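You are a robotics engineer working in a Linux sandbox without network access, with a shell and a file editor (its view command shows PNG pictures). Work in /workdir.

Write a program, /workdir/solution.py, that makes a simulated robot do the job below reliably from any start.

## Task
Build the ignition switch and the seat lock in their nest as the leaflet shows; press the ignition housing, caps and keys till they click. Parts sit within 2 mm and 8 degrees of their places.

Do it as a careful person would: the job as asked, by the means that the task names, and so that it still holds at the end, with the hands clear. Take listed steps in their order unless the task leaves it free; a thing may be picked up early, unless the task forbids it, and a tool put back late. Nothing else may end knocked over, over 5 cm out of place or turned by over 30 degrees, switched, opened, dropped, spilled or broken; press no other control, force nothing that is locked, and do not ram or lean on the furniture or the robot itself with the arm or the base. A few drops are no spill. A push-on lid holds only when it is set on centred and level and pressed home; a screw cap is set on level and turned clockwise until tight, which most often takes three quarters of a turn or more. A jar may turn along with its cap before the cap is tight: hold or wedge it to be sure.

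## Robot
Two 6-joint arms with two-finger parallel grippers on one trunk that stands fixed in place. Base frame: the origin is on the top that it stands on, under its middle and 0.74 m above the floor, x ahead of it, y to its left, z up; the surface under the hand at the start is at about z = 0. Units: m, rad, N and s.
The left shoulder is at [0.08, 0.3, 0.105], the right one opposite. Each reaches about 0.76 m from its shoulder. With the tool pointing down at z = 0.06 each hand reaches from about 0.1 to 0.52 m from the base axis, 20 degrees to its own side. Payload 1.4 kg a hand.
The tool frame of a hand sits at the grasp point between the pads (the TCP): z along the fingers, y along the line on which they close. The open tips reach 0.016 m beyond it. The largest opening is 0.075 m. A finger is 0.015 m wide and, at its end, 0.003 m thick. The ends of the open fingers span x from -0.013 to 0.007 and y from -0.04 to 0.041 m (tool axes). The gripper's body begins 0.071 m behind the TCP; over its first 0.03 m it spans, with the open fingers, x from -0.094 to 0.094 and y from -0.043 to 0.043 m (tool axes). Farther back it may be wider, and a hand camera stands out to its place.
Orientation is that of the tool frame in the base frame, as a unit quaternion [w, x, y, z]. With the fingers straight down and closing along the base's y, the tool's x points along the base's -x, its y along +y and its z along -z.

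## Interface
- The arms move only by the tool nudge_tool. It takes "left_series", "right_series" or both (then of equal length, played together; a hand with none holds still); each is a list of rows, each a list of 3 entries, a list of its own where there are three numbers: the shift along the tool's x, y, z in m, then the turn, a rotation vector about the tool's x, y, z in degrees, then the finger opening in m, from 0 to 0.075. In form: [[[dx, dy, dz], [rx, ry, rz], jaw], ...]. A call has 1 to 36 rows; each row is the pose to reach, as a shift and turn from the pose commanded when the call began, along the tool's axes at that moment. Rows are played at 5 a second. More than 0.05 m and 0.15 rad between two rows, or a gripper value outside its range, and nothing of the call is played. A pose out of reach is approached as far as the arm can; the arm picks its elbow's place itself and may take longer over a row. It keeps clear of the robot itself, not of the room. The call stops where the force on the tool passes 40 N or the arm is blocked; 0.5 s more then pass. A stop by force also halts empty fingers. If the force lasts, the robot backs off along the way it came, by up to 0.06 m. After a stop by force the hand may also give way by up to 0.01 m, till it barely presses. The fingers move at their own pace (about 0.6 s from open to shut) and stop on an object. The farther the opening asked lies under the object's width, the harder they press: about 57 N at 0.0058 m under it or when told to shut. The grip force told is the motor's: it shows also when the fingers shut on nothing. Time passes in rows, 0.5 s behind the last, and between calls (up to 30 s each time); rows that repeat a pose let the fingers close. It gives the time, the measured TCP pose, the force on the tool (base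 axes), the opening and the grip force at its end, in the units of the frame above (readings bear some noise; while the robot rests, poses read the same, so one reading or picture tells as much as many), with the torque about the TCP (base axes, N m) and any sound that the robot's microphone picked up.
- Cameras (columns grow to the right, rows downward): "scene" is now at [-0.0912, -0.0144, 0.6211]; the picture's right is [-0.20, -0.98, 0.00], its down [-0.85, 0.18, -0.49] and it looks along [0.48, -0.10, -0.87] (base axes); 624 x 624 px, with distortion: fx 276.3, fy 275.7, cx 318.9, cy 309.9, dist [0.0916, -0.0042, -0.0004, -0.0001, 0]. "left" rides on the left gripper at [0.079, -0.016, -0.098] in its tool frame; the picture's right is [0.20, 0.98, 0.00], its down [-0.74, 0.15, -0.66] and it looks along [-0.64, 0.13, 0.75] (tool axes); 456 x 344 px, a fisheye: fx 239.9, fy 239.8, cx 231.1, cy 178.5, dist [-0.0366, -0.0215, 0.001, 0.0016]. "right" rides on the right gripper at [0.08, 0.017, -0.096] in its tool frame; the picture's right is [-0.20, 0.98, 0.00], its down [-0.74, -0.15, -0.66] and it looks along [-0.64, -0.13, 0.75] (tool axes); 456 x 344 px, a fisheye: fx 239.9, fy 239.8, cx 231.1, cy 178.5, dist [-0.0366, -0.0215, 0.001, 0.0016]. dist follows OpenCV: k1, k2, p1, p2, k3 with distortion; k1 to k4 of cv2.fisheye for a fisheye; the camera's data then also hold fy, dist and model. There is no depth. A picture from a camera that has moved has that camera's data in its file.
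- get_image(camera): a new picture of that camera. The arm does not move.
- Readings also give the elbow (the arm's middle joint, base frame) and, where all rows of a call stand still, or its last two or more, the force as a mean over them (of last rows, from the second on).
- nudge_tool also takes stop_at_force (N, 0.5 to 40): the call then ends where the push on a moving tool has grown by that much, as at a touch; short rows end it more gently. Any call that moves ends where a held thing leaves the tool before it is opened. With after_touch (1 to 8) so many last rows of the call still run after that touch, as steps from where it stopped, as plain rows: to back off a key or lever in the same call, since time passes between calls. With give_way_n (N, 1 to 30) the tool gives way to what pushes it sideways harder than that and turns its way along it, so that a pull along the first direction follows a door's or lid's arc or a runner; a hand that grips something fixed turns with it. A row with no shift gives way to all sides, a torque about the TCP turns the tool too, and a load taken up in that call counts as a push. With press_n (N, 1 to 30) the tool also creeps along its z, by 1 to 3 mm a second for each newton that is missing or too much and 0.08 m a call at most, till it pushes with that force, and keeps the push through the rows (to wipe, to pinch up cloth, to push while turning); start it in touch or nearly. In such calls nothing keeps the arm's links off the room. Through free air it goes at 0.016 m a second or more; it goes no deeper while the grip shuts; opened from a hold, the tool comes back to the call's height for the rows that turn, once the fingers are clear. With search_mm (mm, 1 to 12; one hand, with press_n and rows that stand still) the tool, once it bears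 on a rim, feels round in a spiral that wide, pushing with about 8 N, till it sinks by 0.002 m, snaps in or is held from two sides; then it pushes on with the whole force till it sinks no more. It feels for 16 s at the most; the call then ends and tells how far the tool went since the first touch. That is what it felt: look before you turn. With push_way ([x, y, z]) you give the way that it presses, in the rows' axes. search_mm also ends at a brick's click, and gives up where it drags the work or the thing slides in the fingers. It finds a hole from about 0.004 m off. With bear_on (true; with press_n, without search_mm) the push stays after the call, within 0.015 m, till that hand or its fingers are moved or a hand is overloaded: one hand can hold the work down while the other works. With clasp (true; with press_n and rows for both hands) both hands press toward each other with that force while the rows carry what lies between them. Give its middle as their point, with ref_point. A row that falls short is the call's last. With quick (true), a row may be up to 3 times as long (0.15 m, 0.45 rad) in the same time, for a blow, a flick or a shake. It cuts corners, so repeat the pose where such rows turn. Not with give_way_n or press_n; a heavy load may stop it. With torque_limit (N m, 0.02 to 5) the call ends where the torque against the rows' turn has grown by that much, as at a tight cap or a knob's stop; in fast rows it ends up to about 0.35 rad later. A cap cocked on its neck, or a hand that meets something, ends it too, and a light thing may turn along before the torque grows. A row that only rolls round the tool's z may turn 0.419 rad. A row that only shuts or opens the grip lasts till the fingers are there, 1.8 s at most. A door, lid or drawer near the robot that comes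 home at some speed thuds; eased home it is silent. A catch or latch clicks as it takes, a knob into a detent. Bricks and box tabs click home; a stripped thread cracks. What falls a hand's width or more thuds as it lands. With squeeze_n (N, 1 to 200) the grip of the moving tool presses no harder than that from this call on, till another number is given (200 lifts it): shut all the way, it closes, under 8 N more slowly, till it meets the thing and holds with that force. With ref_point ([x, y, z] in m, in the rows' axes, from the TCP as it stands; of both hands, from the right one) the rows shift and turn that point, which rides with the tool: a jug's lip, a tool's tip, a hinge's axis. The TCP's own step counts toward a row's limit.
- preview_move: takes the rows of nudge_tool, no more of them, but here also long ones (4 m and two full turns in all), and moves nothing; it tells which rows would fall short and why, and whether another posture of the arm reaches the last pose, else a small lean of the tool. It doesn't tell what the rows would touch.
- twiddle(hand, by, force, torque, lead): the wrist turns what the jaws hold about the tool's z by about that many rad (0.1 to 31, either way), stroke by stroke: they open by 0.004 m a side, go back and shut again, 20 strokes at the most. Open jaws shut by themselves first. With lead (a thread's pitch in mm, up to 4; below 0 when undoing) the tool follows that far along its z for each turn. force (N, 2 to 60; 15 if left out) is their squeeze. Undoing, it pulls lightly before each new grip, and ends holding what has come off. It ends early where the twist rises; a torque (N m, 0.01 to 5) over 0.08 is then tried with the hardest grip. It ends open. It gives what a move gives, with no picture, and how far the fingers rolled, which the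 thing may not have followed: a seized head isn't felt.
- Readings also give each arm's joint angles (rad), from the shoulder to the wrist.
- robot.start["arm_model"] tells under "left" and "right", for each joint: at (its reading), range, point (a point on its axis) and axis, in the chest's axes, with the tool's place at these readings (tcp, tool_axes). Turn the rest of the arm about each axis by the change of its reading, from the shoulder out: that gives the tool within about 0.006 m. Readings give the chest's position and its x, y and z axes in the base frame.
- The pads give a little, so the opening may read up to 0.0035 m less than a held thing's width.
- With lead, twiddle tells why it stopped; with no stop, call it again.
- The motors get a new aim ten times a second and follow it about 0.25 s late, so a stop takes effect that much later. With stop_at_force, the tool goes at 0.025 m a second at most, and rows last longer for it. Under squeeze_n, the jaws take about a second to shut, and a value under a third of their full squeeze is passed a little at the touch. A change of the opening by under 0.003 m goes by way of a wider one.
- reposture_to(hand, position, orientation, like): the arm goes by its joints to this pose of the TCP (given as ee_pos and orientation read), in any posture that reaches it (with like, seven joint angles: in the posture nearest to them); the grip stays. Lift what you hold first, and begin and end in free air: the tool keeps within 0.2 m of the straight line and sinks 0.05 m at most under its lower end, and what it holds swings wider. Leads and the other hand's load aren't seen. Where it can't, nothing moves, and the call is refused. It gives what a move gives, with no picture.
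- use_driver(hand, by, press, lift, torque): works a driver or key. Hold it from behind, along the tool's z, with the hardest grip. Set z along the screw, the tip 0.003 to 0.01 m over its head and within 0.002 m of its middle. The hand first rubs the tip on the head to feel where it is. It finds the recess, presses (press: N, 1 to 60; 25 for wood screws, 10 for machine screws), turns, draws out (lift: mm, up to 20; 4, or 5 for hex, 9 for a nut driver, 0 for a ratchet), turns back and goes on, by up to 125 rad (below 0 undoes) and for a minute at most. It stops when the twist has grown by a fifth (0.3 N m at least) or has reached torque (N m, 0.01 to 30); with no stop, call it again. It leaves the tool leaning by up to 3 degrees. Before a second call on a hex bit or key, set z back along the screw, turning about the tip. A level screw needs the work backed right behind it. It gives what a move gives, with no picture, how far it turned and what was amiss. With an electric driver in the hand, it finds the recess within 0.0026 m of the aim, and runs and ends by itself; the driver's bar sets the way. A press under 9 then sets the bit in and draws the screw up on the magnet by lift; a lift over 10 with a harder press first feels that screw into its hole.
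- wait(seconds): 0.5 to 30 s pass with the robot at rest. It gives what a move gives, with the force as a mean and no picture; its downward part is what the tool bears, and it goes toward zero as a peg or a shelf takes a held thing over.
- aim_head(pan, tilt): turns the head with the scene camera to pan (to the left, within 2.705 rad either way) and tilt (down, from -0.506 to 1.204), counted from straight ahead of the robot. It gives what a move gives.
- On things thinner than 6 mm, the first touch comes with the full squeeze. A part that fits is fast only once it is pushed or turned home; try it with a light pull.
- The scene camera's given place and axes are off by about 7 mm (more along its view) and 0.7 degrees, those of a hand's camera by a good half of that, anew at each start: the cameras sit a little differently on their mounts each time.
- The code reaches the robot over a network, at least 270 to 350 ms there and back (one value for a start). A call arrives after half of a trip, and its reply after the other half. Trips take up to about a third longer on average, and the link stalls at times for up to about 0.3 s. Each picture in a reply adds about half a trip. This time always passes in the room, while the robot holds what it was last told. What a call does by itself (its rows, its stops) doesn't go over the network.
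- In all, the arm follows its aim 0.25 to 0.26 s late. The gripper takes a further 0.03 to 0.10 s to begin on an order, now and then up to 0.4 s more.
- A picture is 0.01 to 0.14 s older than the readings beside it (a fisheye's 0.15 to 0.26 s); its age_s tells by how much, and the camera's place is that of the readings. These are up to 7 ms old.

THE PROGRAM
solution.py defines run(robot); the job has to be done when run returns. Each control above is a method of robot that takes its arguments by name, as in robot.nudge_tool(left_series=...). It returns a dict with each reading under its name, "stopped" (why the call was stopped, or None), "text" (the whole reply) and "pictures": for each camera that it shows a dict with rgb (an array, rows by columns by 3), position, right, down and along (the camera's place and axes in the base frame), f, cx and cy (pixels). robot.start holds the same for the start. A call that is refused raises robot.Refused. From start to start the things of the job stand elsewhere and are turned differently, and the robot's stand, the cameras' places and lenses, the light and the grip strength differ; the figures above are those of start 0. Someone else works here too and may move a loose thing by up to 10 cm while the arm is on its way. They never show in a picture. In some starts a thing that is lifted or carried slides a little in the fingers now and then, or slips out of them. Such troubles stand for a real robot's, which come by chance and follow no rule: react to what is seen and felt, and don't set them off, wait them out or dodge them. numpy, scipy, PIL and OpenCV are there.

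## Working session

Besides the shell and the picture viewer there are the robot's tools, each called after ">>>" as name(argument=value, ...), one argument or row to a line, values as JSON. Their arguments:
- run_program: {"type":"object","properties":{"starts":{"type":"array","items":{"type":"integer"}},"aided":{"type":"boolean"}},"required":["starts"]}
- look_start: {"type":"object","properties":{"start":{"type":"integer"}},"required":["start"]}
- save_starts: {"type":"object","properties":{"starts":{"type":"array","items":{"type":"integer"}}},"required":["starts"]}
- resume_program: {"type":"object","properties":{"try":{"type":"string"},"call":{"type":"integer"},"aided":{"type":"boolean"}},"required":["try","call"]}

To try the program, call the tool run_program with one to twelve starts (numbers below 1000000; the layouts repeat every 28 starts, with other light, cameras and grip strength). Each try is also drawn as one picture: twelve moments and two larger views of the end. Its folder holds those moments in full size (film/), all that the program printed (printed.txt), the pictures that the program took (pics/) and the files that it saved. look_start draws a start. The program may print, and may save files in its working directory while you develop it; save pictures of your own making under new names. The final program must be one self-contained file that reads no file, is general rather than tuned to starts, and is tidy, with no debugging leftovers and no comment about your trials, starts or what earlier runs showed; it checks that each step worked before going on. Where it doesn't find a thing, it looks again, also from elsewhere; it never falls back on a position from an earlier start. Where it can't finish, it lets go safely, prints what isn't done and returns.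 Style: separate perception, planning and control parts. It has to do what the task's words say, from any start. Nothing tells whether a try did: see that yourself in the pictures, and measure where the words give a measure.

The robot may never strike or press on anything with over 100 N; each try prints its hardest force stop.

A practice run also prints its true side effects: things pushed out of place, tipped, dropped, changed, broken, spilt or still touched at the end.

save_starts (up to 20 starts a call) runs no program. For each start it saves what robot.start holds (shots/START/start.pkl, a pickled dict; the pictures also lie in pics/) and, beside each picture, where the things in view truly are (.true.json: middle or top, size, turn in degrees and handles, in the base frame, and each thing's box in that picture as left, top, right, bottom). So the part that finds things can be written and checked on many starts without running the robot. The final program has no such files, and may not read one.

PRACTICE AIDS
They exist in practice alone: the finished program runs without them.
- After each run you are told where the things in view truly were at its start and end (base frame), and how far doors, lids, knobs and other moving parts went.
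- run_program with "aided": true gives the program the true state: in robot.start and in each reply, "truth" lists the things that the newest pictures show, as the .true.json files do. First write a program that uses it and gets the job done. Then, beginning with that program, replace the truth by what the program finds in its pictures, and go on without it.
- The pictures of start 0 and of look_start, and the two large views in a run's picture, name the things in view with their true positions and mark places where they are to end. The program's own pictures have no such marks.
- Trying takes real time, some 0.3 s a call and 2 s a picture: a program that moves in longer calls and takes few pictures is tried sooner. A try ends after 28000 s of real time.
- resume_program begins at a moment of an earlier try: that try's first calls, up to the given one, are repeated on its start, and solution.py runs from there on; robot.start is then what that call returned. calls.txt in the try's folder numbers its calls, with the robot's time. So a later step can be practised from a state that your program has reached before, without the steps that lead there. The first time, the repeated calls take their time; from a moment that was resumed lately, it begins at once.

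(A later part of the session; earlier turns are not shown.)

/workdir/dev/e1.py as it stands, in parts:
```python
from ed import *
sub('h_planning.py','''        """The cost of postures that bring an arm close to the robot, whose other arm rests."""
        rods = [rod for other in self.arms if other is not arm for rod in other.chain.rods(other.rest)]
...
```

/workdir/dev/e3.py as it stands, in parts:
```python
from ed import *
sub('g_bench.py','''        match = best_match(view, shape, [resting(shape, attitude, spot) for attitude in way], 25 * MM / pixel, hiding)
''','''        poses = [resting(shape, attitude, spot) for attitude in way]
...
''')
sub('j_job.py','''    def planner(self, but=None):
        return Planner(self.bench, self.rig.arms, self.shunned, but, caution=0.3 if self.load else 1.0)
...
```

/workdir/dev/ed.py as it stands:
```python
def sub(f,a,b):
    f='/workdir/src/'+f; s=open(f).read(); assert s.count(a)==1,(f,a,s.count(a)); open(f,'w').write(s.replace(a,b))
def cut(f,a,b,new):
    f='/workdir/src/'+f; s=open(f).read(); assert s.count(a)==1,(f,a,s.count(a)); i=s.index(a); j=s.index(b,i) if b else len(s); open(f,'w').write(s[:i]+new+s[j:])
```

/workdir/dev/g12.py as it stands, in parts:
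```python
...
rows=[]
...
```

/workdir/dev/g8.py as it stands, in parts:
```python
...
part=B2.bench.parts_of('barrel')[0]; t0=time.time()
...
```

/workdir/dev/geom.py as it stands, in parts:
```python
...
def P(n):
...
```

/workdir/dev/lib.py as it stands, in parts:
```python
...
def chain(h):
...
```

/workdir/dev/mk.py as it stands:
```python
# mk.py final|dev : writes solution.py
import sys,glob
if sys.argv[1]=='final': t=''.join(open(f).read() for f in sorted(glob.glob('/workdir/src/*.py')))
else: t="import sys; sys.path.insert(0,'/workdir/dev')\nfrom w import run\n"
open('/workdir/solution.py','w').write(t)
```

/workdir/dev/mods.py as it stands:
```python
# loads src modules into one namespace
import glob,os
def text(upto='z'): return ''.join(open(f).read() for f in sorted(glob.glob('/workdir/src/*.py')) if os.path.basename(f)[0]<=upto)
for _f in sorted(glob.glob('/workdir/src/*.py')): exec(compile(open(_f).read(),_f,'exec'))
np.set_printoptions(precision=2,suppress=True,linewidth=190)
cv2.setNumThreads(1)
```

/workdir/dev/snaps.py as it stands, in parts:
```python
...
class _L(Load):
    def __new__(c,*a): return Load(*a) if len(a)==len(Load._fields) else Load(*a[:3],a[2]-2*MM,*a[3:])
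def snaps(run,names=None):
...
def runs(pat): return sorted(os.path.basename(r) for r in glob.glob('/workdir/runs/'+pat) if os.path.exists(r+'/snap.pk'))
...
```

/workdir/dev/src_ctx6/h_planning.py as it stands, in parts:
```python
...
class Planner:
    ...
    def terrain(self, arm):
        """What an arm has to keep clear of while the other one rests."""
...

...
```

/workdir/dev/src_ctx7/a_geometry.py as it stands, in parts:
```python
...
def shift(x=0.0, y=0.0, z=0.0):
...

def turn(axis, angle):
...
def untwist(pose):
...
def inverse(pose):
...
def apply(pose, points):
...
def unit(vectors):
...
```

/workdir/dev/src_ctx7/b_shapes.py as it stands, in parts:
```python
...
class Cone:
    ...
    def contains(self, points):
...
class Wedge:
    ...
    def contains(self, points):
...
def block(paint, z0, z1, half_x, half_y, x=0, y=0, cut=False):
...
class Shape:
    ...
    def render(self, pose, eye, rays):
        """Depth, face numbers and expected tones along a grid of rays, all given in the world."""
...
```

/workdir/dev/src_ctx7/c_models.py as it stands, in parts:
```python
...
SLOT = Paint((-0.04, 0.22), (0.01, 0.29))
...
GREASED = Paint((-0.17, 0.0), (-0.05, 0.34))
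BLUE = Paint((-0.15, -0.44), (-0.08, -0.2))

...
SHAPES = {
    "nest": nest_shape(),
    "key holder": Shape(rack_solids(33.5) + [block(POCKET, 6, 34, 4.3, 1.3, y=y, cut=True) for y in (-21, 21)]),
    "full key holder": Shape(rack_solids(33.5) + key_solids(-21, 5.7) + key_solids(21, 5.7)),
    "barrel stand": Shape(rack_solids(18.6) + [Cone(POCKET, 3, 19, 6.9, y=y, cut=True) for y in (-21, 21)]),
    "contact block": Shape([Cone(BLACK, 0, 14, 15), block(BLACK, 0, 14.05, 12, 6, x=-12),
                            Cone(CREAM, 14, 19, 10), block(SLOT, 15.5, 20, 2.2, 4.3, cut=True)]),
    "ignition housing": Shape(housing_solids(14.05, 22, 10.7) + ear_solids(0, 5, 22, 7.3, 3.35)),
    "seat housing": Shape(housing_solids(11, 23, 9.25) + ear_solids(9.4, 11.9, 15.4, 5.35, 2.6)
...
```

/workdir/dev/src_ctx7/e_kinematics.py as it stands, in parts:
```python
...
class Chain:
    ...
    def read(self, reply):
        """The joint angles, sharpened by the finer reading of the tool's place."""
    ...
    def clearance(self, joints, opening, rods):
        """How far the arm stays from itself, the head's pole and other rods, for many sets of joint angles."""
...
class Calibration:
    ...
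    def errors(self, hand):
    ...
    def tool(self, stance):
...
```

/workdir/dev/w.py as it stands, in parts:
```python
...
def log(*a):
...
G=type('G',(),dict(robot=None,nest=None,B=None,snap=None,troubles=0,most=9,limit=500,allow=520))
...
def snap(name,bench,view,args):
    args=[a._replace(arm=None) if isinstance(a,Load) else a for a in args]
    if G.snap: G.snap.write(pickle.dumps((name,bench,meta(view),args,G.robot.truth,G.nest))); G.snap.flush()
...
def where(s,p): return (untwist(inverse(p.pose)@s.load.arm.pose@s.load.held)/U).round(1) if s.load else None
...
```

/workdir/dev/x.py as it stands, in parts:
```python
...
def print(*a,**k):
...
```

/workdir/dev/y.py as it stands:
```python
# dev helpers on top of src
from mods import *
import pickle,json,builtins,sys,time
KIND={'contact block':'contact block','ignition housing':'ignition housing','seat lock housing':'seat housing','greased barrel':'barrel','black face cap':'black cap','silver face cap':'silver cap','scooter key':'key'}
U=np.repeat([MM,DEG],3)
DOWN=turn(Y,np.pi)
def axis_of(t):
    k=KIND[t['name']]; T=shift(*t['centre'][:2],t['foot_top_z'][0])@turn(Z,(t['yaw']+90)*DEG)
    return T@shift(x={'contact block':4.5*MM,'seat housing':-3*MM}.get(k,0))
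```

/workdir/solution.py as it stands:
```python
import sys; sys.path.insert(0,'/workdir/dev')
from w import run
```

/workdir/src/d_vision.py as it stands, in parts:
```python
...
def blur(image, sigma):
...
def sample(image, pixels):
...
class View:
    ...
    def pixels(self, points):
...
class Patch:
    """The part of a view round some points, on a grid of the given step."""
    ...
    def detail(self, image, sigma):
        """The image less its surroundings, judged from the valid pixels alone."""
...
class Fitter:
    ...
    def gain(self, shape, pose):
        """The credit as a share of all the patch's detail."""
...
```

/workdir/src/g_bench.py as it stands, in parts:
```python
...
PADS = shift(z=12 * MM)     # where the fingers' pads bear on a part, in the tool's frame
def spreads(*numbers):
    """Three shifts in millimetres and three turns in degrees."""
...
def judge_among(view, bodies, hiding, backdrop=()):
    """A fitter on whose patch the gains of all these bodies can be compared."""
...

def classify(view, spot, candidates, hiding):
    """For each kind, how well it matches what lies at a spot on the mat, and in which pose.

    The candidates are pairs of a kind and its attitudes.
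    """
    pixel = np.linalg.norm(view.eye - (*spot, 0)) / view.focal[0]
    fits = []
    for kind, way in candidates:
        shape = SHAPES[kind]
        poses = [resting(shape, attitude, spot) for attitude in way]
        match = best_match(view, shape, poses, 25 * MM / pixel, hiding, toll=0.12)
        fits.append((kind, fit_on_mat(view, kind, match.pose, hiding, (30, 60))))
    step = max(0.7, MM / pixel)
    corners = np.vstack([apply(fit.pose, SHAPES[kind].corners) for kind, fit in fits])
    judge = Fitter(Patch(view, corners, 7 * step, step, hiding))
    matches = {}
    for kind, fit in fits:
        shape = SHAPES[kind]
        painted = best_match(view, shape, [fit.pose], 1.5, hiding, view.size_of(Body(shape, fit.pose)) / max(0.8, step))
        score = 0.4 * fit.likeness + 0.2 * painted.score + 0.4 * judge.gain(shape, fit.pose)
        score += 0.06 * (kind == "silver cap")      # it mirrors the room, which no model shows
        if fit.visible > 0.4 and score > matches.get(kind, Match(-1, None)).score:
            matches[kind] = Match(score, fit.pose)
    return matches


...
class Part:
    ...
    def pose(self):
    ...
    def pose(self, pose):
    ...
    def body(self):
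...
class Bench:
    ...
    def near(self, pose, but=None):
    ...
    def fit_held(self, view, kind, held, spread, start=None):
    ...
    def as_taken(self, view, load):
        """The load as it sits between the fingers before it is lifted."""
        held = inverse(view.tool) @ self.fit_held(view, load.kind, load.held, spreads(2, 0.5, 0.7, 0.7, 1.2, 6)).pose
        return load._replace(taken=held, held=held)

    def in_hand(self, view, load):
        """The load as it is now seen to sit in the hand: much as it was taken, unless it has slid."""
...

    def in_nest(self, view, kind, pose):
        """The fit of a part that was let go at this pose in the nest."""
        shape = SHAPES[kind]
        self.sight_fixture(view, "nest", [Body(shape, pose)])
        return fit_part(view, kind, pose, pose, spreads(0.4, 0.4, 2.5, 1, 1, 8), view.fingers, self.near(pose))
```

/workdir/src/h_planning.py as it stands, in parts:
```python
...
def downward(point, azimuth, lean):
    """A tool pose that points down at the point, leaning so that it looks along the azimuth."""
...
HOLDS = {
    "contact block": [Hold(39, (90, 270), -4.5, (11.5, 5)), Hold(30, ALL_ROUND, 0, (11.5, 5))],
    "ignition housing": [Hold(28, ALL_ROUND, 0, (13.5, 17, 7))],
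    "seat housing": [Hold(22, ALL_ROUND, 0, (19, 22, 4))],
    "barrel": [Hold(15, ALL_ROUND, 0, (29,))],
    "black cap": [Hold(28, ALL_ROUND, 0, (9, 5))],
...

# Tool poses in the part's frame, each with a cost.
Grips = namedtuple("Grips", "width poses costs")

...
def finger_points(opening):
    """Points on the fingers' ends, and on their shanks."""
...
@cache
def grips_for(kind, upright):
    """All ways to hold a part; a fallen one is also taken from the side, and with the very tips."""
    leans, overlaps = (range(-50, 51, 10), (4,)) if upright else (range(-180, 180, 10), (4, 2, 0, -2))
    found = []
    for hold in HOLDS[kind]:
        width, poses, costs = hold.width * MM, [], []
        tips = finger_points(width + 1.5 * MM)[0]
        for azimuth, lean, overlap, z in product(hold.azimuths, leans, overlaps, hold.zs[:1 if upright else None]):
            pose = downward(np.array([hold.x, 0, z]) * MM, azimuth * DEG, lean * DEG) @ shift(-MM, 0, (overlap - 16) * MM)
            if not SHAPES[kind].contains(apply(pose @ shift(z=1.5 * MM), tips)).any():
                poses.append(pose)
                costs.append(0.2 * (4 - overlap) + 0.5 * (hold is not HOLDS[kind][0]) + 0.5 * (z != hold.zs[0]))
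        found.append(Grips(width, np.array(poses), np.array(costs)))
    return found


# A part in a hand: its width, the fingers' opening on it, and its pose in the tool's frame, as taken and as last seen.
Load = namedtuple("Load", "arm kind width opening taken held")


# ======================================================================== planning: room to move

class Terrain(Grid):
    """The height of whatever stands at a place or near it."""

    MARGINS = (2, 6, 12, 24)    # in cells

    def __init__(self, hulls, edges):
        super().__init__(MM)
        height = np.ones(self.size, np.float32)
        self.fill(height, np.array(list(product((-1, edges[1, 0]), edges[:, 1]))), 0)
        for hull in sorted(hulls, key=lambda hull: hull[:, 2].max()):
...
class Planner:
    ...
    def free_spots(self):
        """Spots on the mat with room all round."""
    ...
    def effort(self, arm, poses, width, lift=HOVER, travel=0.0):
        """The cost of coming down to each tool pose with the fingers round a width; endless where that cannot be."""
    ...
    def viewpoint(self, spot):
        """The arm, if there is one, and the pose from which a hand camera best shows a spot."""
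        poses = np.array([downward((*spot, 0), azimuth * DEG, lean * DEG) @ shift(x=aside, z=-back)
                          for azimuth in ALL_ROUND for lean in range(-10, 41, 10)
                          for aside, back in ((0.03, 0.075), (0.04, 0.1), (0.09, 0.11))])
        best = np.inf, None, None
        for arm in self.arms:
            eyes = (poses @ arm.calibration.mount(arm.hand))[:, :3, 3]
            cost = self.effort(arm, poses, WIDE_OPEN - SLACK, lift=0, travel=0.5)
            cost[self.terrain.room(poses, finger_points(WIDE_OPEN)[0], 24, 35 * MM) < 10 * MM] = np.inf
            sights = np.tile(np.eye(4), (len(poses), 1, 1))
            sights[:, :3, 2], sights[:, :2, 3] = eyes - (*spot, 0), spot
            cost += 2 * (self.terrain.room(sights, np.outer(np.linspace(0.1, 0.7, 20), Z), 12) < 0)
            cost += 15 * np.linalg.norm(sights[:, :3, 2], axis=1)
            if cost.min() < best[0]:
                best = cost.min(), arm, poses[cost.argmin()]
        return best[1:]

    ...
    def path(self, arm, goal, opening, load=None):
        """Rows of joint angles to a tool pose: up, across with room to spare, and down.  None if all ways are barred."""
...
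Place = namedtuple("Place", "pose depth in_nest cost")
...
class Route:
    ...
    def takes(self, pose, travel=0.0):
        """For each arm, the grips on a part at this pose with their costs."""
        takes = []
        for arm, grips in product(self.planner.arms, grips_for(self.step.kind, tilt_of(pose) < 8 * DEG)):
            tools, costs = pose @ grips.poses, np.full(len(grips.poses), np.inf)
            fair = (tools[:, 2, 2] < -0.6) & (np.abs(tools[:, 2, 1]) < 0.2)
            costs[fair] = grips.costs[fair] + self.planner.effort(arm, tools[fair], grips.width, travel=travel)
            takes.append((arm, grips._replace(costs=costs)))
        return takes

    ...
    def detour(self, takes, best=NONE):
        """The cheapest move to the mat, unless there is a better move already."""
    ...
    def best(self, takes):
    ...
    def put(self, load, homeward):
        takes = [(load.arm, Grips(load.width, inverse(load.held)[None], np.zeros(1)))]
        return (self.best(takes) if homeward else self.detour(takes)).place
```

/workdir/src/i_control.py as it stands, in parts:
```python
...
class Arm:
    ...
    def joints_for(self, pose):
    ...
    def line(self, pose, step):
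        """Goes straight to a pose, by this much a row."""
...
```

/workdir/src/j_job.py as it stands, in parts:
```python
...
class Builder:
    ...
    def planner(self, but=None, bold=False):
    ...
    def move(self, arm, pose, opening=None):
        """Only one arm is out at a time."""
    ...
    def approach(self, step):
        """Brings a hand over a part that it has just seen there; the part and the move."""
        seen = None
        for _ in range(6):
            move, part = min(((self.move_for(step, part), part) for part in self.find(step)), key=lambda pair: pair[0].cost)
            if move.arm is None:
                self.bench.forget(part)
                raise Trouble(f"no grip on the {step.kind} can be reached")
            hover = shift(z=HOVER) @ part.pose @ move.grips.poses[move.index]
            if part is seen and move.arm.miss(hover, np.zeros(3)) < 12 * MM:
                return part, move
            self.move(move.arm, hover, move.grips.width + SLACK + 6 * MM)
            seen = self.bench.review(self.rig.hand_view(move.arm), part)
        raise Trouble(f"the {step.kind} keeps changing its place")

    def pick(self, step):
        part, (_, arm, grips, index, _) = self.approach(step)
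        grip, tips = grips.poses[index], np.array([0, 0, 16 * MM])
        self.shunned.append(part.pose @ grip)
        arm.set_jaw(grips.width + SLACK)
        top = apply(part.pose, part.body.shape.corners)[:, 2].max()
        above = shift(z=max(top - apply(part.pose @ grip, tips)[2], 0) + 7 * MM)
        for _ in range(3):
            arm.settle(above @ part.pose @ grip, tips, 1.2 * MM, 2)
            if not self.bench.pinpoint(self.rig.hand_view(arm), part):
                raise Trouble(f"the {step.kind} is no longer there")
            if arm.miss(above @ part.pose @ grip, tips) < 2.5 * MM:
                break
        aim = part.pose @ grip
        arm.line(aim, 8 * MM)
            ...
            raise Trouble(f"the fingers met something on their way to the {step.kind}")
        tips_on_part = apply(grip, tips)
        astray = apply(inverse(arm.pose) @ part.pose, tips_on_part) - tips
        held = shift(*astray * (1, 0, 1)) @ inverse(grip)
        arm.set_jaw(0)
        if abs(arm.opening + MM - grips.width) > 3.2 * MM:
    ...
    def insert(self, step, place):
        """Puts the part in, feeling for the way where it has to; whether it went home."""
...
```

```bash
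cd /workdir/dev; cat > e4.py <<'E'
from ed import *
sub('c_models.py','''BLUE = Paint(''','''BRASS = Paint((-0.1, 0.6), (0.0, 0.8))
BLUE = Paint(''')
sub('c_models.py','''block(SLOT, 15.5, 20, 2.2, 4.3, cut=True)]),''','''block(SLOT, 15.5, 20, 2.2, 4.3, cut=True)]
                           + [block(BRASS, 3.5, 10.5, 0.3, 1.5, x=-24, y=y) for y in (-2.9, 2.9)]),''')
sub('g_bench.py','''def classify(view''','''def stays_put(before, view, body, hiding):
    """Whether a held body shows in a view just where it did in an earlier one."""
    patch = Patch(before, apply(body.pose, body.shape.corners), 2, 1, hiding)
    patch.valid *= cv2.erode(np.float32(body.shape.render(body.pose, before.eye, patch.rays)[1] >= 0), np.ones((3, 3)))
    then, now = (blur(np.log(each.rgb + 8) @ np.float32([[1, 6], [1, 0], [1, -6]]), 0.7) for each in (before, view))

    def pattern(image, move):
        return unit(patch.detail(sample(image, patch.grid + move), 3).ravel())

    moves = np.array(list(product(range(-3, 4), range(-14, 15))))
    likeness = np.array([pattern(now, move) for move in moves]) @ pattern(then, 0)
    return likeness[np.abs(moves).max(1) <= 1].max() > max(0.4, likeness.max() - 0.03)


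def classify(view''')
cut('g_bench.py','''        return load._replace(taken=held, held=held)

    def in_hand''','''    def in_nest''','''        return load._replace(taken=held, held=held, view=view)

    def in_hand(self, view, load):
        """The load as it is now seen to sit in the hand: much as it was taken, unless it has slid."""
        kind, shape, pads = load.kind, SHAPES[load.kind], view.tool @ PADS
        taken, key = view.tool @ load.taken, kind == "key"
        steady = self.fit_held(view, kind, load.taken, spreads(1, 0.4, 0.7, 0.5, 1.2, 5), view.tool @ load.held)
        moved = np.linalg.norm(np.subtract(*(view.pixels(apply(pose, shape.middle)) for pose in (steady.pose, taken))))
        narrower = view.opening < load.opening - MM
        if not narrower and stays_put(load.view, view, Body(shape, load.view.tool @ load.taken), load.view.fingers * (not key)):
            return load._replace(held=inverse(view.tool) @ steady.pose if moved < 2 else load.taken)
        start = steady.pose if moved > 3 else None
        if narrower or steady.likeness < 0.6:
            guesses = [shift(z=-drop * MM) @ pads @ turn(Y, angle * DEG) @ inverse(pads) @ taken
                       for drop in np.arange(-4.5, 25, 1.5) for angle in (-10, 0, 10)]
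            judge = judge_among(view, [Body(shape, pose) for pose in guesses], view.fingers * (not key),
                                self.near(taken) + view.fingers * key)
            guess = max(guesses + [steady.pose], key=partial(judge.gain, shape))
            if narrower or judge.gain(shape, guess) > 1.3 * judge.gain(shape, steady.pose):
                start = guess
        if start is None:
            return load._replace(held=inverse(view.tool) @ steady.pose)
        held = inverse(view.tool) @ self.fit_held(view, kind, load.taken, spreads(1.5, 0.5, 10, 0.7, 6, 6), start).pose
        return load._replace(opening=view.opening, taken=held, held=held, view=view)

''')
sub('h_planning.py','''# A part in a hand: its width, the fingers' opening on it, and its pose in the tool's frame, as taken and as last seen.
Load = namedtuple("Load", "arm kind width opening taken held")''','''# A part in a hand: its width and the fingers' opening on it; its pose in the tool's frame, as taken and as last seen;
# and the view that shows it as taken.
Load = namedtuple("Load", "arm kind width opening taken held view", defaults=[None])''')
sub('h_planning.py','''        return (self.best(takes) if homeward else self.detour(takes)).place
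''','''        return (self.best(takes) if homeward else self.detour(takes)).place or self.anywhere(load)

    def anywhere(self, load):
        """A place just over the mat for a part that is held so that it cannot be set down; or None."""
        height = max(18 * MM, apply(load.held, self.shape.corners)[:, 2].max())
        tools = np.array([downward((*spot, height), azimuth * DEG, 0)
                          for spot in self.planner.free_spots() for azimuth in range(0, 360, 30)]).reshape(-1, 4, 4)
        costs = self.planner.effort(load.arm, tools, load.width)
        return Place(tools[costs.argmin()] @ load.held, 0, False, costs.min()) if np.isfinite(costs).any() else None
''')
E
python e4.py; python - <<'E'
s=open('snaps.py').read()
s=s.replace("return Load(*a) if len(a)==len(Load._fields) else","return Load(*a) if len(a)>=6 else")
open('snaps.py','w').write(s)
s=open('w.py').read()
s=s.replace("a._replace(arm=None) if","a._replace(arm=None,view=None) if")
open('w.py','w').write(s)
E
cat > g14.py <<'E'
from snaps import *
import mods
from collections import defaultdict
S=defaultdict(list)
for run in [r for r in runs('01[5-9]*')+runs('02*') if os.path.exists(f'/workdir/runs/{r}/dbg.txt')]:
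    load=None
    for name,b,v,args in snaps(run,['as_taken','in_hand']):
        if name=='as_taken': load=b.as_taken(v,args[0]); continue
        if load is None: continue
        sp=stays_put(load.view,v,Body(SHAPES[load.kind],load.view.tool@load.taken),load.view.fingers*(load.kind!='key')); new=b.in_hand(v,load)
        S[load.kind].append((sp,new.held is load.taken))
        if not sp or new.taken is not load.taken: print(run,v.n,load.kind,sp,(untwist(inverse(load.taken)@new.held)/U).round(1))
        load=new
print({k:(len(x),*np.sum(x,0).tolist()) for k,x in S.items()})
E
python g14.py; python g12.py 023_start1010 49; cat > g15.py <<'E'
from snaps import *
for run,c,true in (('021_start19','c115',None),('023_start19','c121',None)):
    B,nest,n=pickle.load(open(f'/workdir/runs/{run}/{c}.pkl','rb')); arm=B.rig.arms[0]; arm.stops=[]; P=B.planner(); spot=np.array([-175,200,29])*MM
    print(run,(arm.calibration.errors('left')['offset']/DEG).round(1))
    for side in (0,-10,-20,-30,10,20):
        A=np.array(list(product(range(0,360,5),range(-60,61,5)))); T=np.array([downward(spot,a*DEG,l*DEG)@turn(X,side*DEG)@shift(-MM,0,-12*MM) for a,l in A])
        cs=[]
        for h in (0,.025,.045):
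            q=arm.calibration.joints_for(shift(z=h)@T,arm.stance); ok=np.minimum(q-arm.chain.low,arm.chain.high-q).min(1)>.01; c=np.full(len(T),-1.); c[ok]=arm.chain.clearance(q[ok],.027,[]); cs.append(c)
        room=P.terrain.room(T,P.BODY,6)>3*MM
        for k in (2,3):
            m=np.where(room,np.min(cs[:k],0),-1); print(side,k,'best %.0f'%(m.max()/MM),A[m.argmax()],(m>3*MM).sum(),end=' | ')
        print()
E
python g15.py
```

```text
{'contact block': (40, 40, 1), 'ignition housing': (19, 19, 0), 'seat housing': (11, 11, 1), 'barrel': (15, 15, 0), 'black cap': (2, 2, 0), 'silver cap': (2, 2, 0), 'key': (6, 6, 0)}
49 0.77 [ 3.5 -3.  12.3] [ 4.  -2.1 10.7]
021_start19 [ 0.1  0.6 -0.5  1.   0.1  1.5]
0 2 best 9 [ 50 -50] 16 | 0 3 best 7 [ 50 -45] 7 | 
-10 2 best 13 [ 50 -45] 36 | -10 3 best 13 [ 50 -45] 28 | 
-20 2 best 18 [ 50 -40] 51 | -20 3 best 15 [ 50 -35] 44 | 
-30 2 best 18 [ 50 -25] 61 | -30 3 best 15 [ 50 -20] 51 | 
10 2 best 3 [ 55 -45] 0 | 10 3 best 2 [ 50 -45] 0 | 
20 2 best 5 [ 10 -40] 3 | 20 3 best 4 [ 10 -40] 2 | 
023_start19 [ 0.2  0.6 -0.5  0.9  0.3  1.9]
0 2 best 8 [ 50 -50] 13 | 0 3 best 7 [ 50 -50] 6 | 
-10 2 best 12 [ 50 -45] 32 | -10 3 best 12 [ 50 -45] 25 | 
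-20 2 best 18 [ 50 -40] 48 | -20 3 best 14 [ 50 -40] 42 | 
-30 2 best 17 [ 50 -25] 56 | -30 3 best 14 [ 55 -35] 48 | 
10 2 best 1 [ 55 -45] 0 | 10 3 best 1 [ 50 -45] 0 | 
20 2 best 4 [ 10 -40] 1 | 20 3 best 3 [ 10 -40] 1 | 
```

View /tmp/a.png

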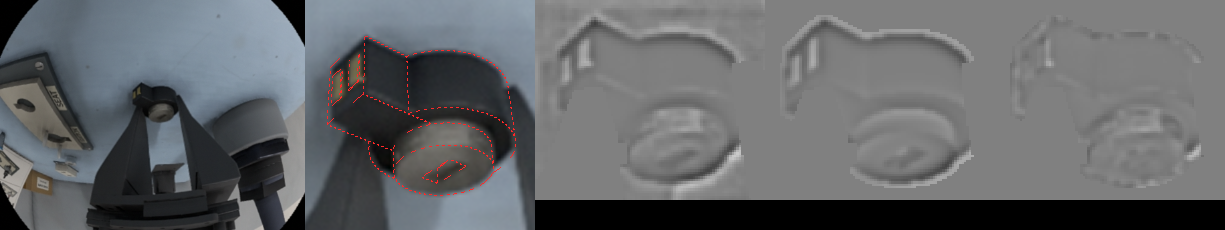

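```bash
cd /workdir/dev; cat > e5.py <<'E'
from ed import *
cut('h_planning.py','''@cache
def grips_for''','''# A part in a hand''','''@cache
def grips_for(kind, upright):
    """All ways to hold a part.

    A fallen one is also taken from the side, and with the very tips.  One that stands
    may be taken with the hand canted, so that the pads tip it into line as they close.
    """
    leans, overlaps = (range(-50, 51, 10), (4,)) if upright else (range(-180, 180, 10), (4, 2, 0, -2))
    found = []
    for hold in HOLDS[kind]:
        width, poses, costs = hold.width * MM, [], []
        tips = finger_points(width + 1.5 * MM)[0]
        cants = (0, -4.5 / hold.width, 4.5 / hold.width) if upright and kind != "key" else (0,)
        for azimuth, lean, overlap, z in product(hold.azimuths, leans, overlaps, hold.zs[:1 if upright else None]):
            middle, back = downward(np.array([hold.x, 0, z]) * MM, azimuth * DEG, lean * DEG), shift(-MM, 0, (overlap - 16) * MM)
            if not SHAPES[kind].contains(apply(middle @ back @ shift(z=1.5 * MM), tips)).any():
                cost = 0.2 * (4 - overlap) + 0.5 * (hold is not HOLDS[kind][0]) + 0.5 * (z != hold.zs[0])
                poses += [middle @ turn(X, cant) @ back for cant in cants]
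                costs += [cost + 3 * bool(cant) for cant in cants]
        found.append(Grips(width, np.array(poses), np.array(costs)))
    return found


def squared(grips):
    """Grips as they are once the pads have tipped the part into line."""
    cants = np.arctan2(grips[..., 2, 1], -grips[..., 2, 2])
    tips = np.array([PADS @ turn(X, cant) @ inverse(PADS) for cant in np.ravel(cants)]).reshape(grips.shape)
    return np.where(np.abs(grips[..., 2:3, 1:2]) > 0.05, grips @ tips, grips)


''')
sub('h_planning.py','(np.abs(tools[:, 2, 1]) < 0.2)','(np.abs(tools[:, 2, 1] - grips.poses[:, 2, 1] * pose[2, 2]) < 0.2)')
sub('h_planning.py','''for lean in range(-10, 41, 10)
                          for aside, back in ((0.03, 0.075), (0.04, 0.1), (0.09, 0.11))])''','''for lean in range(-30, 41, 10)
                          for aside, back in ((0.03, 0.075), (0.04, 0.1), (0.09, 0.11), (-0.03, 0.12))])''')
E
python e5.py; cat > g16.py <<'E'
from y import *
g=grips_for('barrel',True)[0]; s=squared(g.poses); print(len(s),np.abs(s[:,2,1]).max(),np.abs(s[1::3]-g.poses[::3]).max(),np.abs(s[2::3]-g.poses[::3]).max())
g=grips_for('barrel',False)[0]; print(np.abs(squared(g.poses)-g.poses).max())
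E
python g16.py
```

```text
792 4.7612910675331364e-17 2.220446049250313e-16 2.220446049250313e-16
0.0
```

```bash
cd /workdir/dev; cat > e6.py <<'E'
from ed import *
cut('h_planning.py','def squared(grips)','# A part in a hand','')
sub('h_planning.py','''# Tool poses in the part's frame, each with a cost.
Grips = namedtuple("Grips", "width poses costs")''','''# Tool poses in the part's frame, before the fingers close and after, each with a cost.
Grips = namedtuple("Grips", "width reaches poses costs")''')
cut('h_planning.py','''        width, poses, costs = hold.width''','''    return found
''','''        width, ways = hold.width * MM, []
        tips = finger_points(width + 1.5 * MM)[0]
        cants = (0, -4.5 / hold.width, 4.5 / hold.width) if upright and kind != "key" else (0,)
        for azimuth, lean, overlap, z in product(hold.azimuths, leans, overlaps, hold.zs[:1 if upright else None]):
            middle = downward(np.array([hold.x, 0, z]) * MM, azimuth * DEG, lean * DEG)
            back = shift(-MM, 0, (overlap - 16) * MM)
            if not SHAPES[kind].contains(apply(middle @ back @ shift(z=1.5 * MM), tips)).any():
                cost = 0.2 * (4 - overlap) + 0.5 * (hold is not HOLDS[kind][0]) + 0.5 * (z != hold.zs[0])
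                ways += [(middle @ turn(X, cant) @ back, middle @ back, cost + 3 * bool(cant)) for cant in cants]
        found.append(Grips(width, *map(np.array, zip(*ways))))
''')
sub('h_planning.py','(np.abs(tools[:, 2, 1] - grips.poses[:, 2, 1] * pose[2, 2]) < 0.2)','(np.abs(grips.poses[:, :3, 1] @ pose[2, :3]) < 0.2)')
sub('h_planning.py','tools, costs = pose @ grips.poses, np.full','tools, costs = pose @ grips.reaches, np.full')
sub('h_planning.py','''        takes = [(load.arm, Grips(load.width, inverse(load.held)[None], np.zeros(1)))]''','''        grip = inverse(load.held)[None]
        takes = [(load.arm, Grips(load.width, grip, grip, np.zeros(1)))]''')
sub('j_job.py','part.pose @ move.grips.poses[move.index]','part.pose @ move.grips.reaches[move.index]')
sub('j_job.py','grip, tips = grips.poses[index],','grip, tips = grips.reaches[index],')
sub('j_job.py','''        tips_on_part = apply(grip, tips)
        astray = apply(inverse(arm.pose) @ part.pose, tips_on_part) - tips
        held = shift(*astray * (1, 0, 1)) @ inverse(grip)
''','''        astray = apply(inverse(arm.pose) @ aim, tips) - tips
        held = shift(*astray * (1, 0, 1)) @ inverse(grips.poses[index])
''')
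E
python e6.py; python g8.py 2>&1 | head -8 | cut -c1-150;  python g8.py 2>&1 | sed -n 13p; cat > g17.py <<'E'
import pickle,numpy as np
from collections import defaultdict
D=pickle.load(open('/tmp/g11.pkl','rb')); print(len(D))
def att(t): return 'up' if t<25 else 'ly' if t<155 else 'inv'
S=defaultdict(list)
for run,n,spot,tk,tt,fallen,pixel,power,R in D:
    best={}
    for kd,t,l,p,g,vis,d in R:
        if vis>.4: k=(kd,att(t)); best[k]=max(best.get(k,-1),.4*l+.2*p+.4*g+.06*(kd=='silver cap'))
    S[(tk,att(tt))].append((best,fallen))
for k,L in sorted(S.items(),key=str):
    own=np.array([b.get(k,0) for b,_ in L]); keys={x for b,_ in L for x in b}-{k}
    riv=sorted(((np.max([b[x]-b.get(k,0) for b,_ in L if x in b]),np.percentile([b[x]-b.get(k,0) for b,_ in L if x in b],75),x) for x in keys),reverse=True,key=lambda r:r[1])[:5]
    print(k,len(L),sum(f for _,f in L),np.percentile(own,[0,10,50,90]).round(2),' '.join('%s-%s %.2f(%.2f)'%(x[0][:5],x[1],m,d) for d,m,x in riv))
E
python g17.py; cat /tmp/g11.log
```

```text
left 9.1 -40.0 147.0 [np.float64(0.006), np.float64(0.007), np.float64(0.003)]
left 9.5 -30.0 147.0 [np.float64(-0.0), np.float64(0.003), np.float64(0.003)]
left 9.5 -40.0 132.0 [np.float64(0.0), np.float64(0.001), np.float64(0.003)]
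left 10.0 -20.0 147.0 [np.float64(-0.006), np.float64(-0.001), np.float64(0.004)]
left 10.9 -10.0 147.0 [np.float64(-0.009), np.float64(-0.004), np.float64(0.003)]
left 11.6 -30.0 132.0 [np.float64(-0.009), np.float64(-0.006), np.float64(-0.001)]
right inf -50.0 12.0 [np.float64(0.11), np.float64(0.113), np.float64(0.117)]
right inf -50.0 12.0 [np.float64(0.11), np.float64(0.113), np.float64(0.117)]
11.811674612550087 (np.float64(-10.034930262877095), True, 0.30000000000000004) 0.8195161819458008
270
('barrel', 'up') 20 6 [0.79 0.83 0.88 0.91] barre-inv -0.27(-0.22) conta-up -0.33(-0.27) ignit-inv -0.40(-0.36) seat -ly -0.45(-0.40) conta-ly -0.46(-0.44)
('black cap', 'up') 10 4 [0.53 0.62 0.7  0.76] black-inv 0.06(0.08) black-ly 0.01(0.06) conta-ly -0.01(0.02) conta-inv -0.06(-0.01) conta-up -0.09(-0.03)
('contact block', 'up') 16 2 [0.84 0.9  0.93 0.95] silve-up -0.23(-0.16) conta-ly -0.27(-0.26) seat -ly -0.45(-0.45) barre-up -0.47(-0.17) seat -inv -0.50(-0.50)
('ignition housing', 'up') 14 5 [0.16 0.6  0.71 0.8 ] seat -up -0.16(0.22) seat -ly -0.20(0.13) silve-up -0.21(0.29) silve-inv -0.26(0.34) silve-ly -0.27(-0.24)
('seat housing', 'ly') 13 13 [0.37 0.41 0.48 0.58] conta-ly 0.03(0.07) key-ly 0.02(0.10) ignit-ly -0.09(-0.05) seat -up -0.12(0.01) barre-ly -0.12(-0.04)
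('seat housing', 'up') 23 8 [0.57 0.64 0.7  0.77] seat -ly -0.13(-0.10) ignit-up -0.17(-0.10) silve-up -0.28(-0.15) silve-inv -0.28(-0.14) conta-ly -0.31(-0.29)
('silver cap', 'up') 12 2 [0.53 0.57 0.69 0.81] ignit-up -0.11(-0.08) conta-up -0.15(-0.11) seat -ly -0.15(-0.14) seat -up -0.17(-0.09) ignit-ly -0.24(-0.13)
(None, 'up') 162 40 [0. 0. 0. 0.] black-ly 0.37(0.44) conta-inv 0.26(0.31) conta-ly 0.26(0.67) key-ly 0.26(0.33) black-up 0.22(0.32)
```

```bash
cd /workdir/dev; pkill -f g11.py; cat > e7.py <<'E'
from ed import *
sub('g_bench.py','''    matches = {}
    for kind, fit in fits:''','''    matches = {}
    for kind, fit in fits:      # a kind's upright attitude comes first, and is the likelier one''')
sub('g_bench.py','''        if fit.visible > 0.4 and score > matches.get(kind, Match(-1, None)).score:
''','''        rival = matches.get(kind)
        if fit.visible > 0.4 and (rival is None or score > rival.score + 0.08 * (rival.pose[2, 2] > 0.9)):
''')
E
python e7.py; cd ..; python dev/mk.py dev
```

```text
(no output)
```

>>> run_program(
  starts=[1010,19],
  aided=true,
)

```text
start 1010: the program ran to its end; ended at 621 s after 253 calls; force stops 0; side effects: none; picture: runs/024_start1010/film.png
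truly, at the start (base frame, m): contact block middle [0.128, -0.039, 0.01], turned 64.0 degrees; seat lock housing middle [0.37, -0.18, 0.015], turned -51.0 degrees; greased barrel middle [0.014, 0.177, 0.017], turned -120.0 degrees; greased barrel middle [0.389, 0.05, 0.017], turned 139.0 degrees; ignition housing middle [0.165, 0.129, 0.015], turned 80.0 degrees; black face cap middle [0.278, -0.111, 0.008], turned -128.0 degrees; silver face cap middle [0.271, 0.152, 0.008], turned 87.0 degrees; scooter key middle [0.283, -0.231, 0.031], turned -90.0 degrees; scooter key middle [0.283, -0.273, 0.031], turned -90.0 degrees; stock carton middle [0.6, 0.48, 0.045], turned -84.0 degrees; stock carton middle [0.61, -0.47, 0.045], turned -94.0 degrees; leaflet middle [0.549, 0.045, 0.133], turned -85.0 degrees
truly, at the end (base frame, m): contact block middle [0.244, 0.03, 0.016], turned -91.0 degrees; seat lock housing middle [0.251, -0.044, 0.021], turned -90.0 degrees; greased barrel middle [0.248, 0.03, 0.04], turned 91.0 degrees; ignition housing middle [0.248, 0.03, 0.035], turned 92.0 degrees; black face cap middle [0.248, 0.03, 0.051], turned -157.0 degrees; silver face cap middle [0.248, -0.044, 0.037], turned 57.0 degrees; scooter key middle [0.248, -0.044, 0.042], turned -90.0 degrees; scooter key middle [0.249, 0.03, 0.056], turned 90.0 degrees; stock carton middle [0.6, 0.48, 0.045], turned -84.0 degrees; stock carton middle [0.61, -0.47, 0.045], turned -94.0 degrees

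start 19: the program ran to its end; ended at 549 s after 232 calls; force stops 0; side effects: none; picture: runs/024_start19/film.png
truly, at the start (base frame, m): contact block middle [0.213, 0.036, 0.01], turned 105.0 degrees; seat lock housing middle [0.409, 0.089, 0.015], turned -110.0 degrees; greased barrel middle [0.317, 0.475, 0.017], turned 171.0 degrees; ignition housing middle [0.206, 0.201, 0.015], turned 102.0 degrees; black face cap middle [0.15, 0.176, 0.008], turned -34.0 degrees; silver face cap middle [0.165, -0.179, 0.008], turned -94.0 degrees; scooter key middle [0.333, -0.081, 0.031], turned -90.0 degrees; scooter key middle [0.333, -0.123, 0.031], turned -90.0 degrees; leaflet middle [0.569, 0.169, 0.133], turned -90.0 degrees; stock carton middle [0.66, -0.32, 0.045], turned -94.0 degrees; stock carton middle [0.65, 0.63, 0.045], turned -84.0 degrees
truly, at the end (base frame, m): contact block middle [0.293, 0.18, 0.016], turned -90.0 degrees; seat lock housing middle [0.301, 0.106, 0.021], turned -91.0 degrees; greased barrel middle [0.298, 0.181, 0.04], turned 87.0 degrees; greased barrel middle [0.299, 0.106, 0.026], turned -92.0 degrees; ignition housing middle [0.298, 0.18, 0.035], turned 90.0 degrees; black face cap middle [0.298, 0.18, 0.051], turned -49.0 degrees; silver face cap middle [0.298, 0.106, 0.037], turned 42.0 degrees; scooter key middle [0.299, 0.181, 0.056], turned -90.0 degrees; scooter key middle [0.299, 0.106, 0.042], turned 90.0 degrees; stock carton middle [0.66, -0.32, 0.045], turned -94.0 degrees
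```

```bash
cd /workdir; grep -h '!!\|Traceback\|HOOK\|STOPOVER\|SLID' runs/024_*/dbg.txt | cut -c1-150; ls runs/024_start19 | head -20; cat > dev/dropstub.py <<'E'
import sys
chance,seed=float(sys.argv[1]),int(sys.argv[2]); only=sys.argv[3].split(',') if len(sys.argv)>3 and sys.argv[3] else None; span=eval(sys.argv[4]) if len(sys.argv)>4 else (2,50)
open('/workdir/solution.py','w').write(f'''import sys; sys.path.insert(0,'/workdir/dev')
import w, numpy as np
def run(robot):
    w.G.rng=np.random.default_rng([{seed},int(abs(robot.start['left_ee_pos'][2])*1e4+abs(robot.start['right_ee_pos'][2])*1e8)]); w.G.chance={chance}; w.G.only={only}; w.G.span={span}
    w.run(robot)
''')
E
python dev/dropstub.py 0.6 1
```

```text
c116.pkl
c151.pkl
c169.pkl
c190.pkl
c211.pkl
c24.pkl
c57.pkl
c76.pkl
c96.pkl
calls.txt
dbg.txt
film
film.png
log.pk
pics
printed.txt
snap.pk
solution.py
```

>>> run_program(
  starts=[3,8],
  aided=true,
)

```text
start 3: the program ran to its end; ended at 1589 s after 539 calls; force stops 0; side effects: none; picture: runs/025_start3/film.png
truly, at the start (base frame, m): contact block middle [0.287, 0.284, 0.01], turned 173.0 degrees; seat lock housing middle [0.166, 0.048, 0.015], turned -179.0 degrees; greased barrel middle [0.336, 0.079, 0.017], turned 47.0 degrees; greased barrel middle [0.315, 0.192, 0.017], turned -34.0 degrees; ignition housing middle [0.198, 0.107, 0.015], turned -29.0 degrees; black face cap middle [0.399, -0.028, 0.008], turned 63.0 degrees; silver face cap middle [0.436, 0.115, 0.008], turned -92.0 degrees; scooter key middle [0.333, -0.281, 0.031], turned -90.0 degrees; scooter key middle [0.333, -0.323, 0.031], turned -90.0 degrees; stock carton middle [0.65, 0.43, 0.045], turned -84.0 degrees; leaflet middle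 [0.585, 0.004, 0.133], turned -88.0 degrees; stock carton middle [0.66, -0.52, 0.045], turned -94.0 degrees
truly, at the end (base frame, m): contact block middle [0.294, -0.02, 0.016], turned -90.0 degrees; seat lock housing middle [0.301, -0.094, 0.021], turned -89.0 degrees; greased barrel middle [0.266, 0.193, 0.007], turned 73.0 degrees; greased barrel middle [0.298, -0.019, 0.04], turned -88.0 degrees; ignition housing middle [0.298, -0.02, 0.035], turned -28.0 degrees; black face cap middle [0.399, -0.028, 0.008], turned 63.0 degrees; silver face cap middle [0.436, 0.115, 0.008], turned -92.0 degrees; scooter key middle [0.333, -0.281, 0.031], turned -90.0 degrees; scooter key middle [0.333, -0.323, 0.031], turned -90.0 degrees; stock carton middle [0.65, 0.43, 0.045], turned -84.0 degrees
ABORTED

start 8: the program ran to its end; ended at 855 s after 348 calls; force stops 0; side effects: none; picture: runs/025_start8/film.png
truly, at the start (base frame, m): contact block middle [0.241, 0.25, 0.01], turned -54.0 degrees; seat lock housing middle [0.386, -0.083, 0.015], turned 118.0 degrees; greased barrel middle [0.175, 0.099, 0.017], turned -24.0 degrees; greased barrel middle [0.179, 0.01, 0.017], turned -87.0 degrees; ignition housing middle [0.405, 0.064, 0.015], turned -44.0 degrees; black face cap middle [0.419, 0.18, 0.008], turned 178.0 degrees; silver face cap middle [0.357, 0.183, 0.008], turned -6.0 degrees; scooter key middle [0.333, -0.181, 0.031], turned -90.0 degrees; scooter key middle [0.333, -0.223, 0.031], turned -90.0 degrees; stock carton middle [0.66, -0.42, 0.045], turned -94.0 degrees; leaflet middle [0.603, 0.045, 0.133], turned -93.0 degrees; stock carton middle [0.65, 0.53, 0.045], turned -84.0 degrees
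truly, at the end (base frame, m): contact block middle [0.294, 0.08, 0.016], turned -90.0 degrees; seat lock housing middle [0.301, 0.006, 0.021], turned -91.0 degrees; greased barrel middle [0.299, 0.395, 0.017], turned 51.0 degrees; greased barrel middle [0.298, 0.081, 0.04], turned -97.0 degrees; ignition housing middle [0.298, 0.08, 0.035], turned -91.0 degrees; black face cap middle [0.419, 0.18, 0.008], turned 178.0 degrees; silver face cap middle [0.357, 0.183, 0.008], turned -6.0 degrees; scooter key middle [0.333, -0.181, 0.031], turned -90.0 degrees; scooter key middle [0.333, -0.223, 0.031], turned -90.0 degrees; stock carton middle [0.65, 0.53, 0.045], turned -84.0 degrees; stock carton middle [0.66, -0.42, 0.045], turned -94.0 degrees
ABORTED
```

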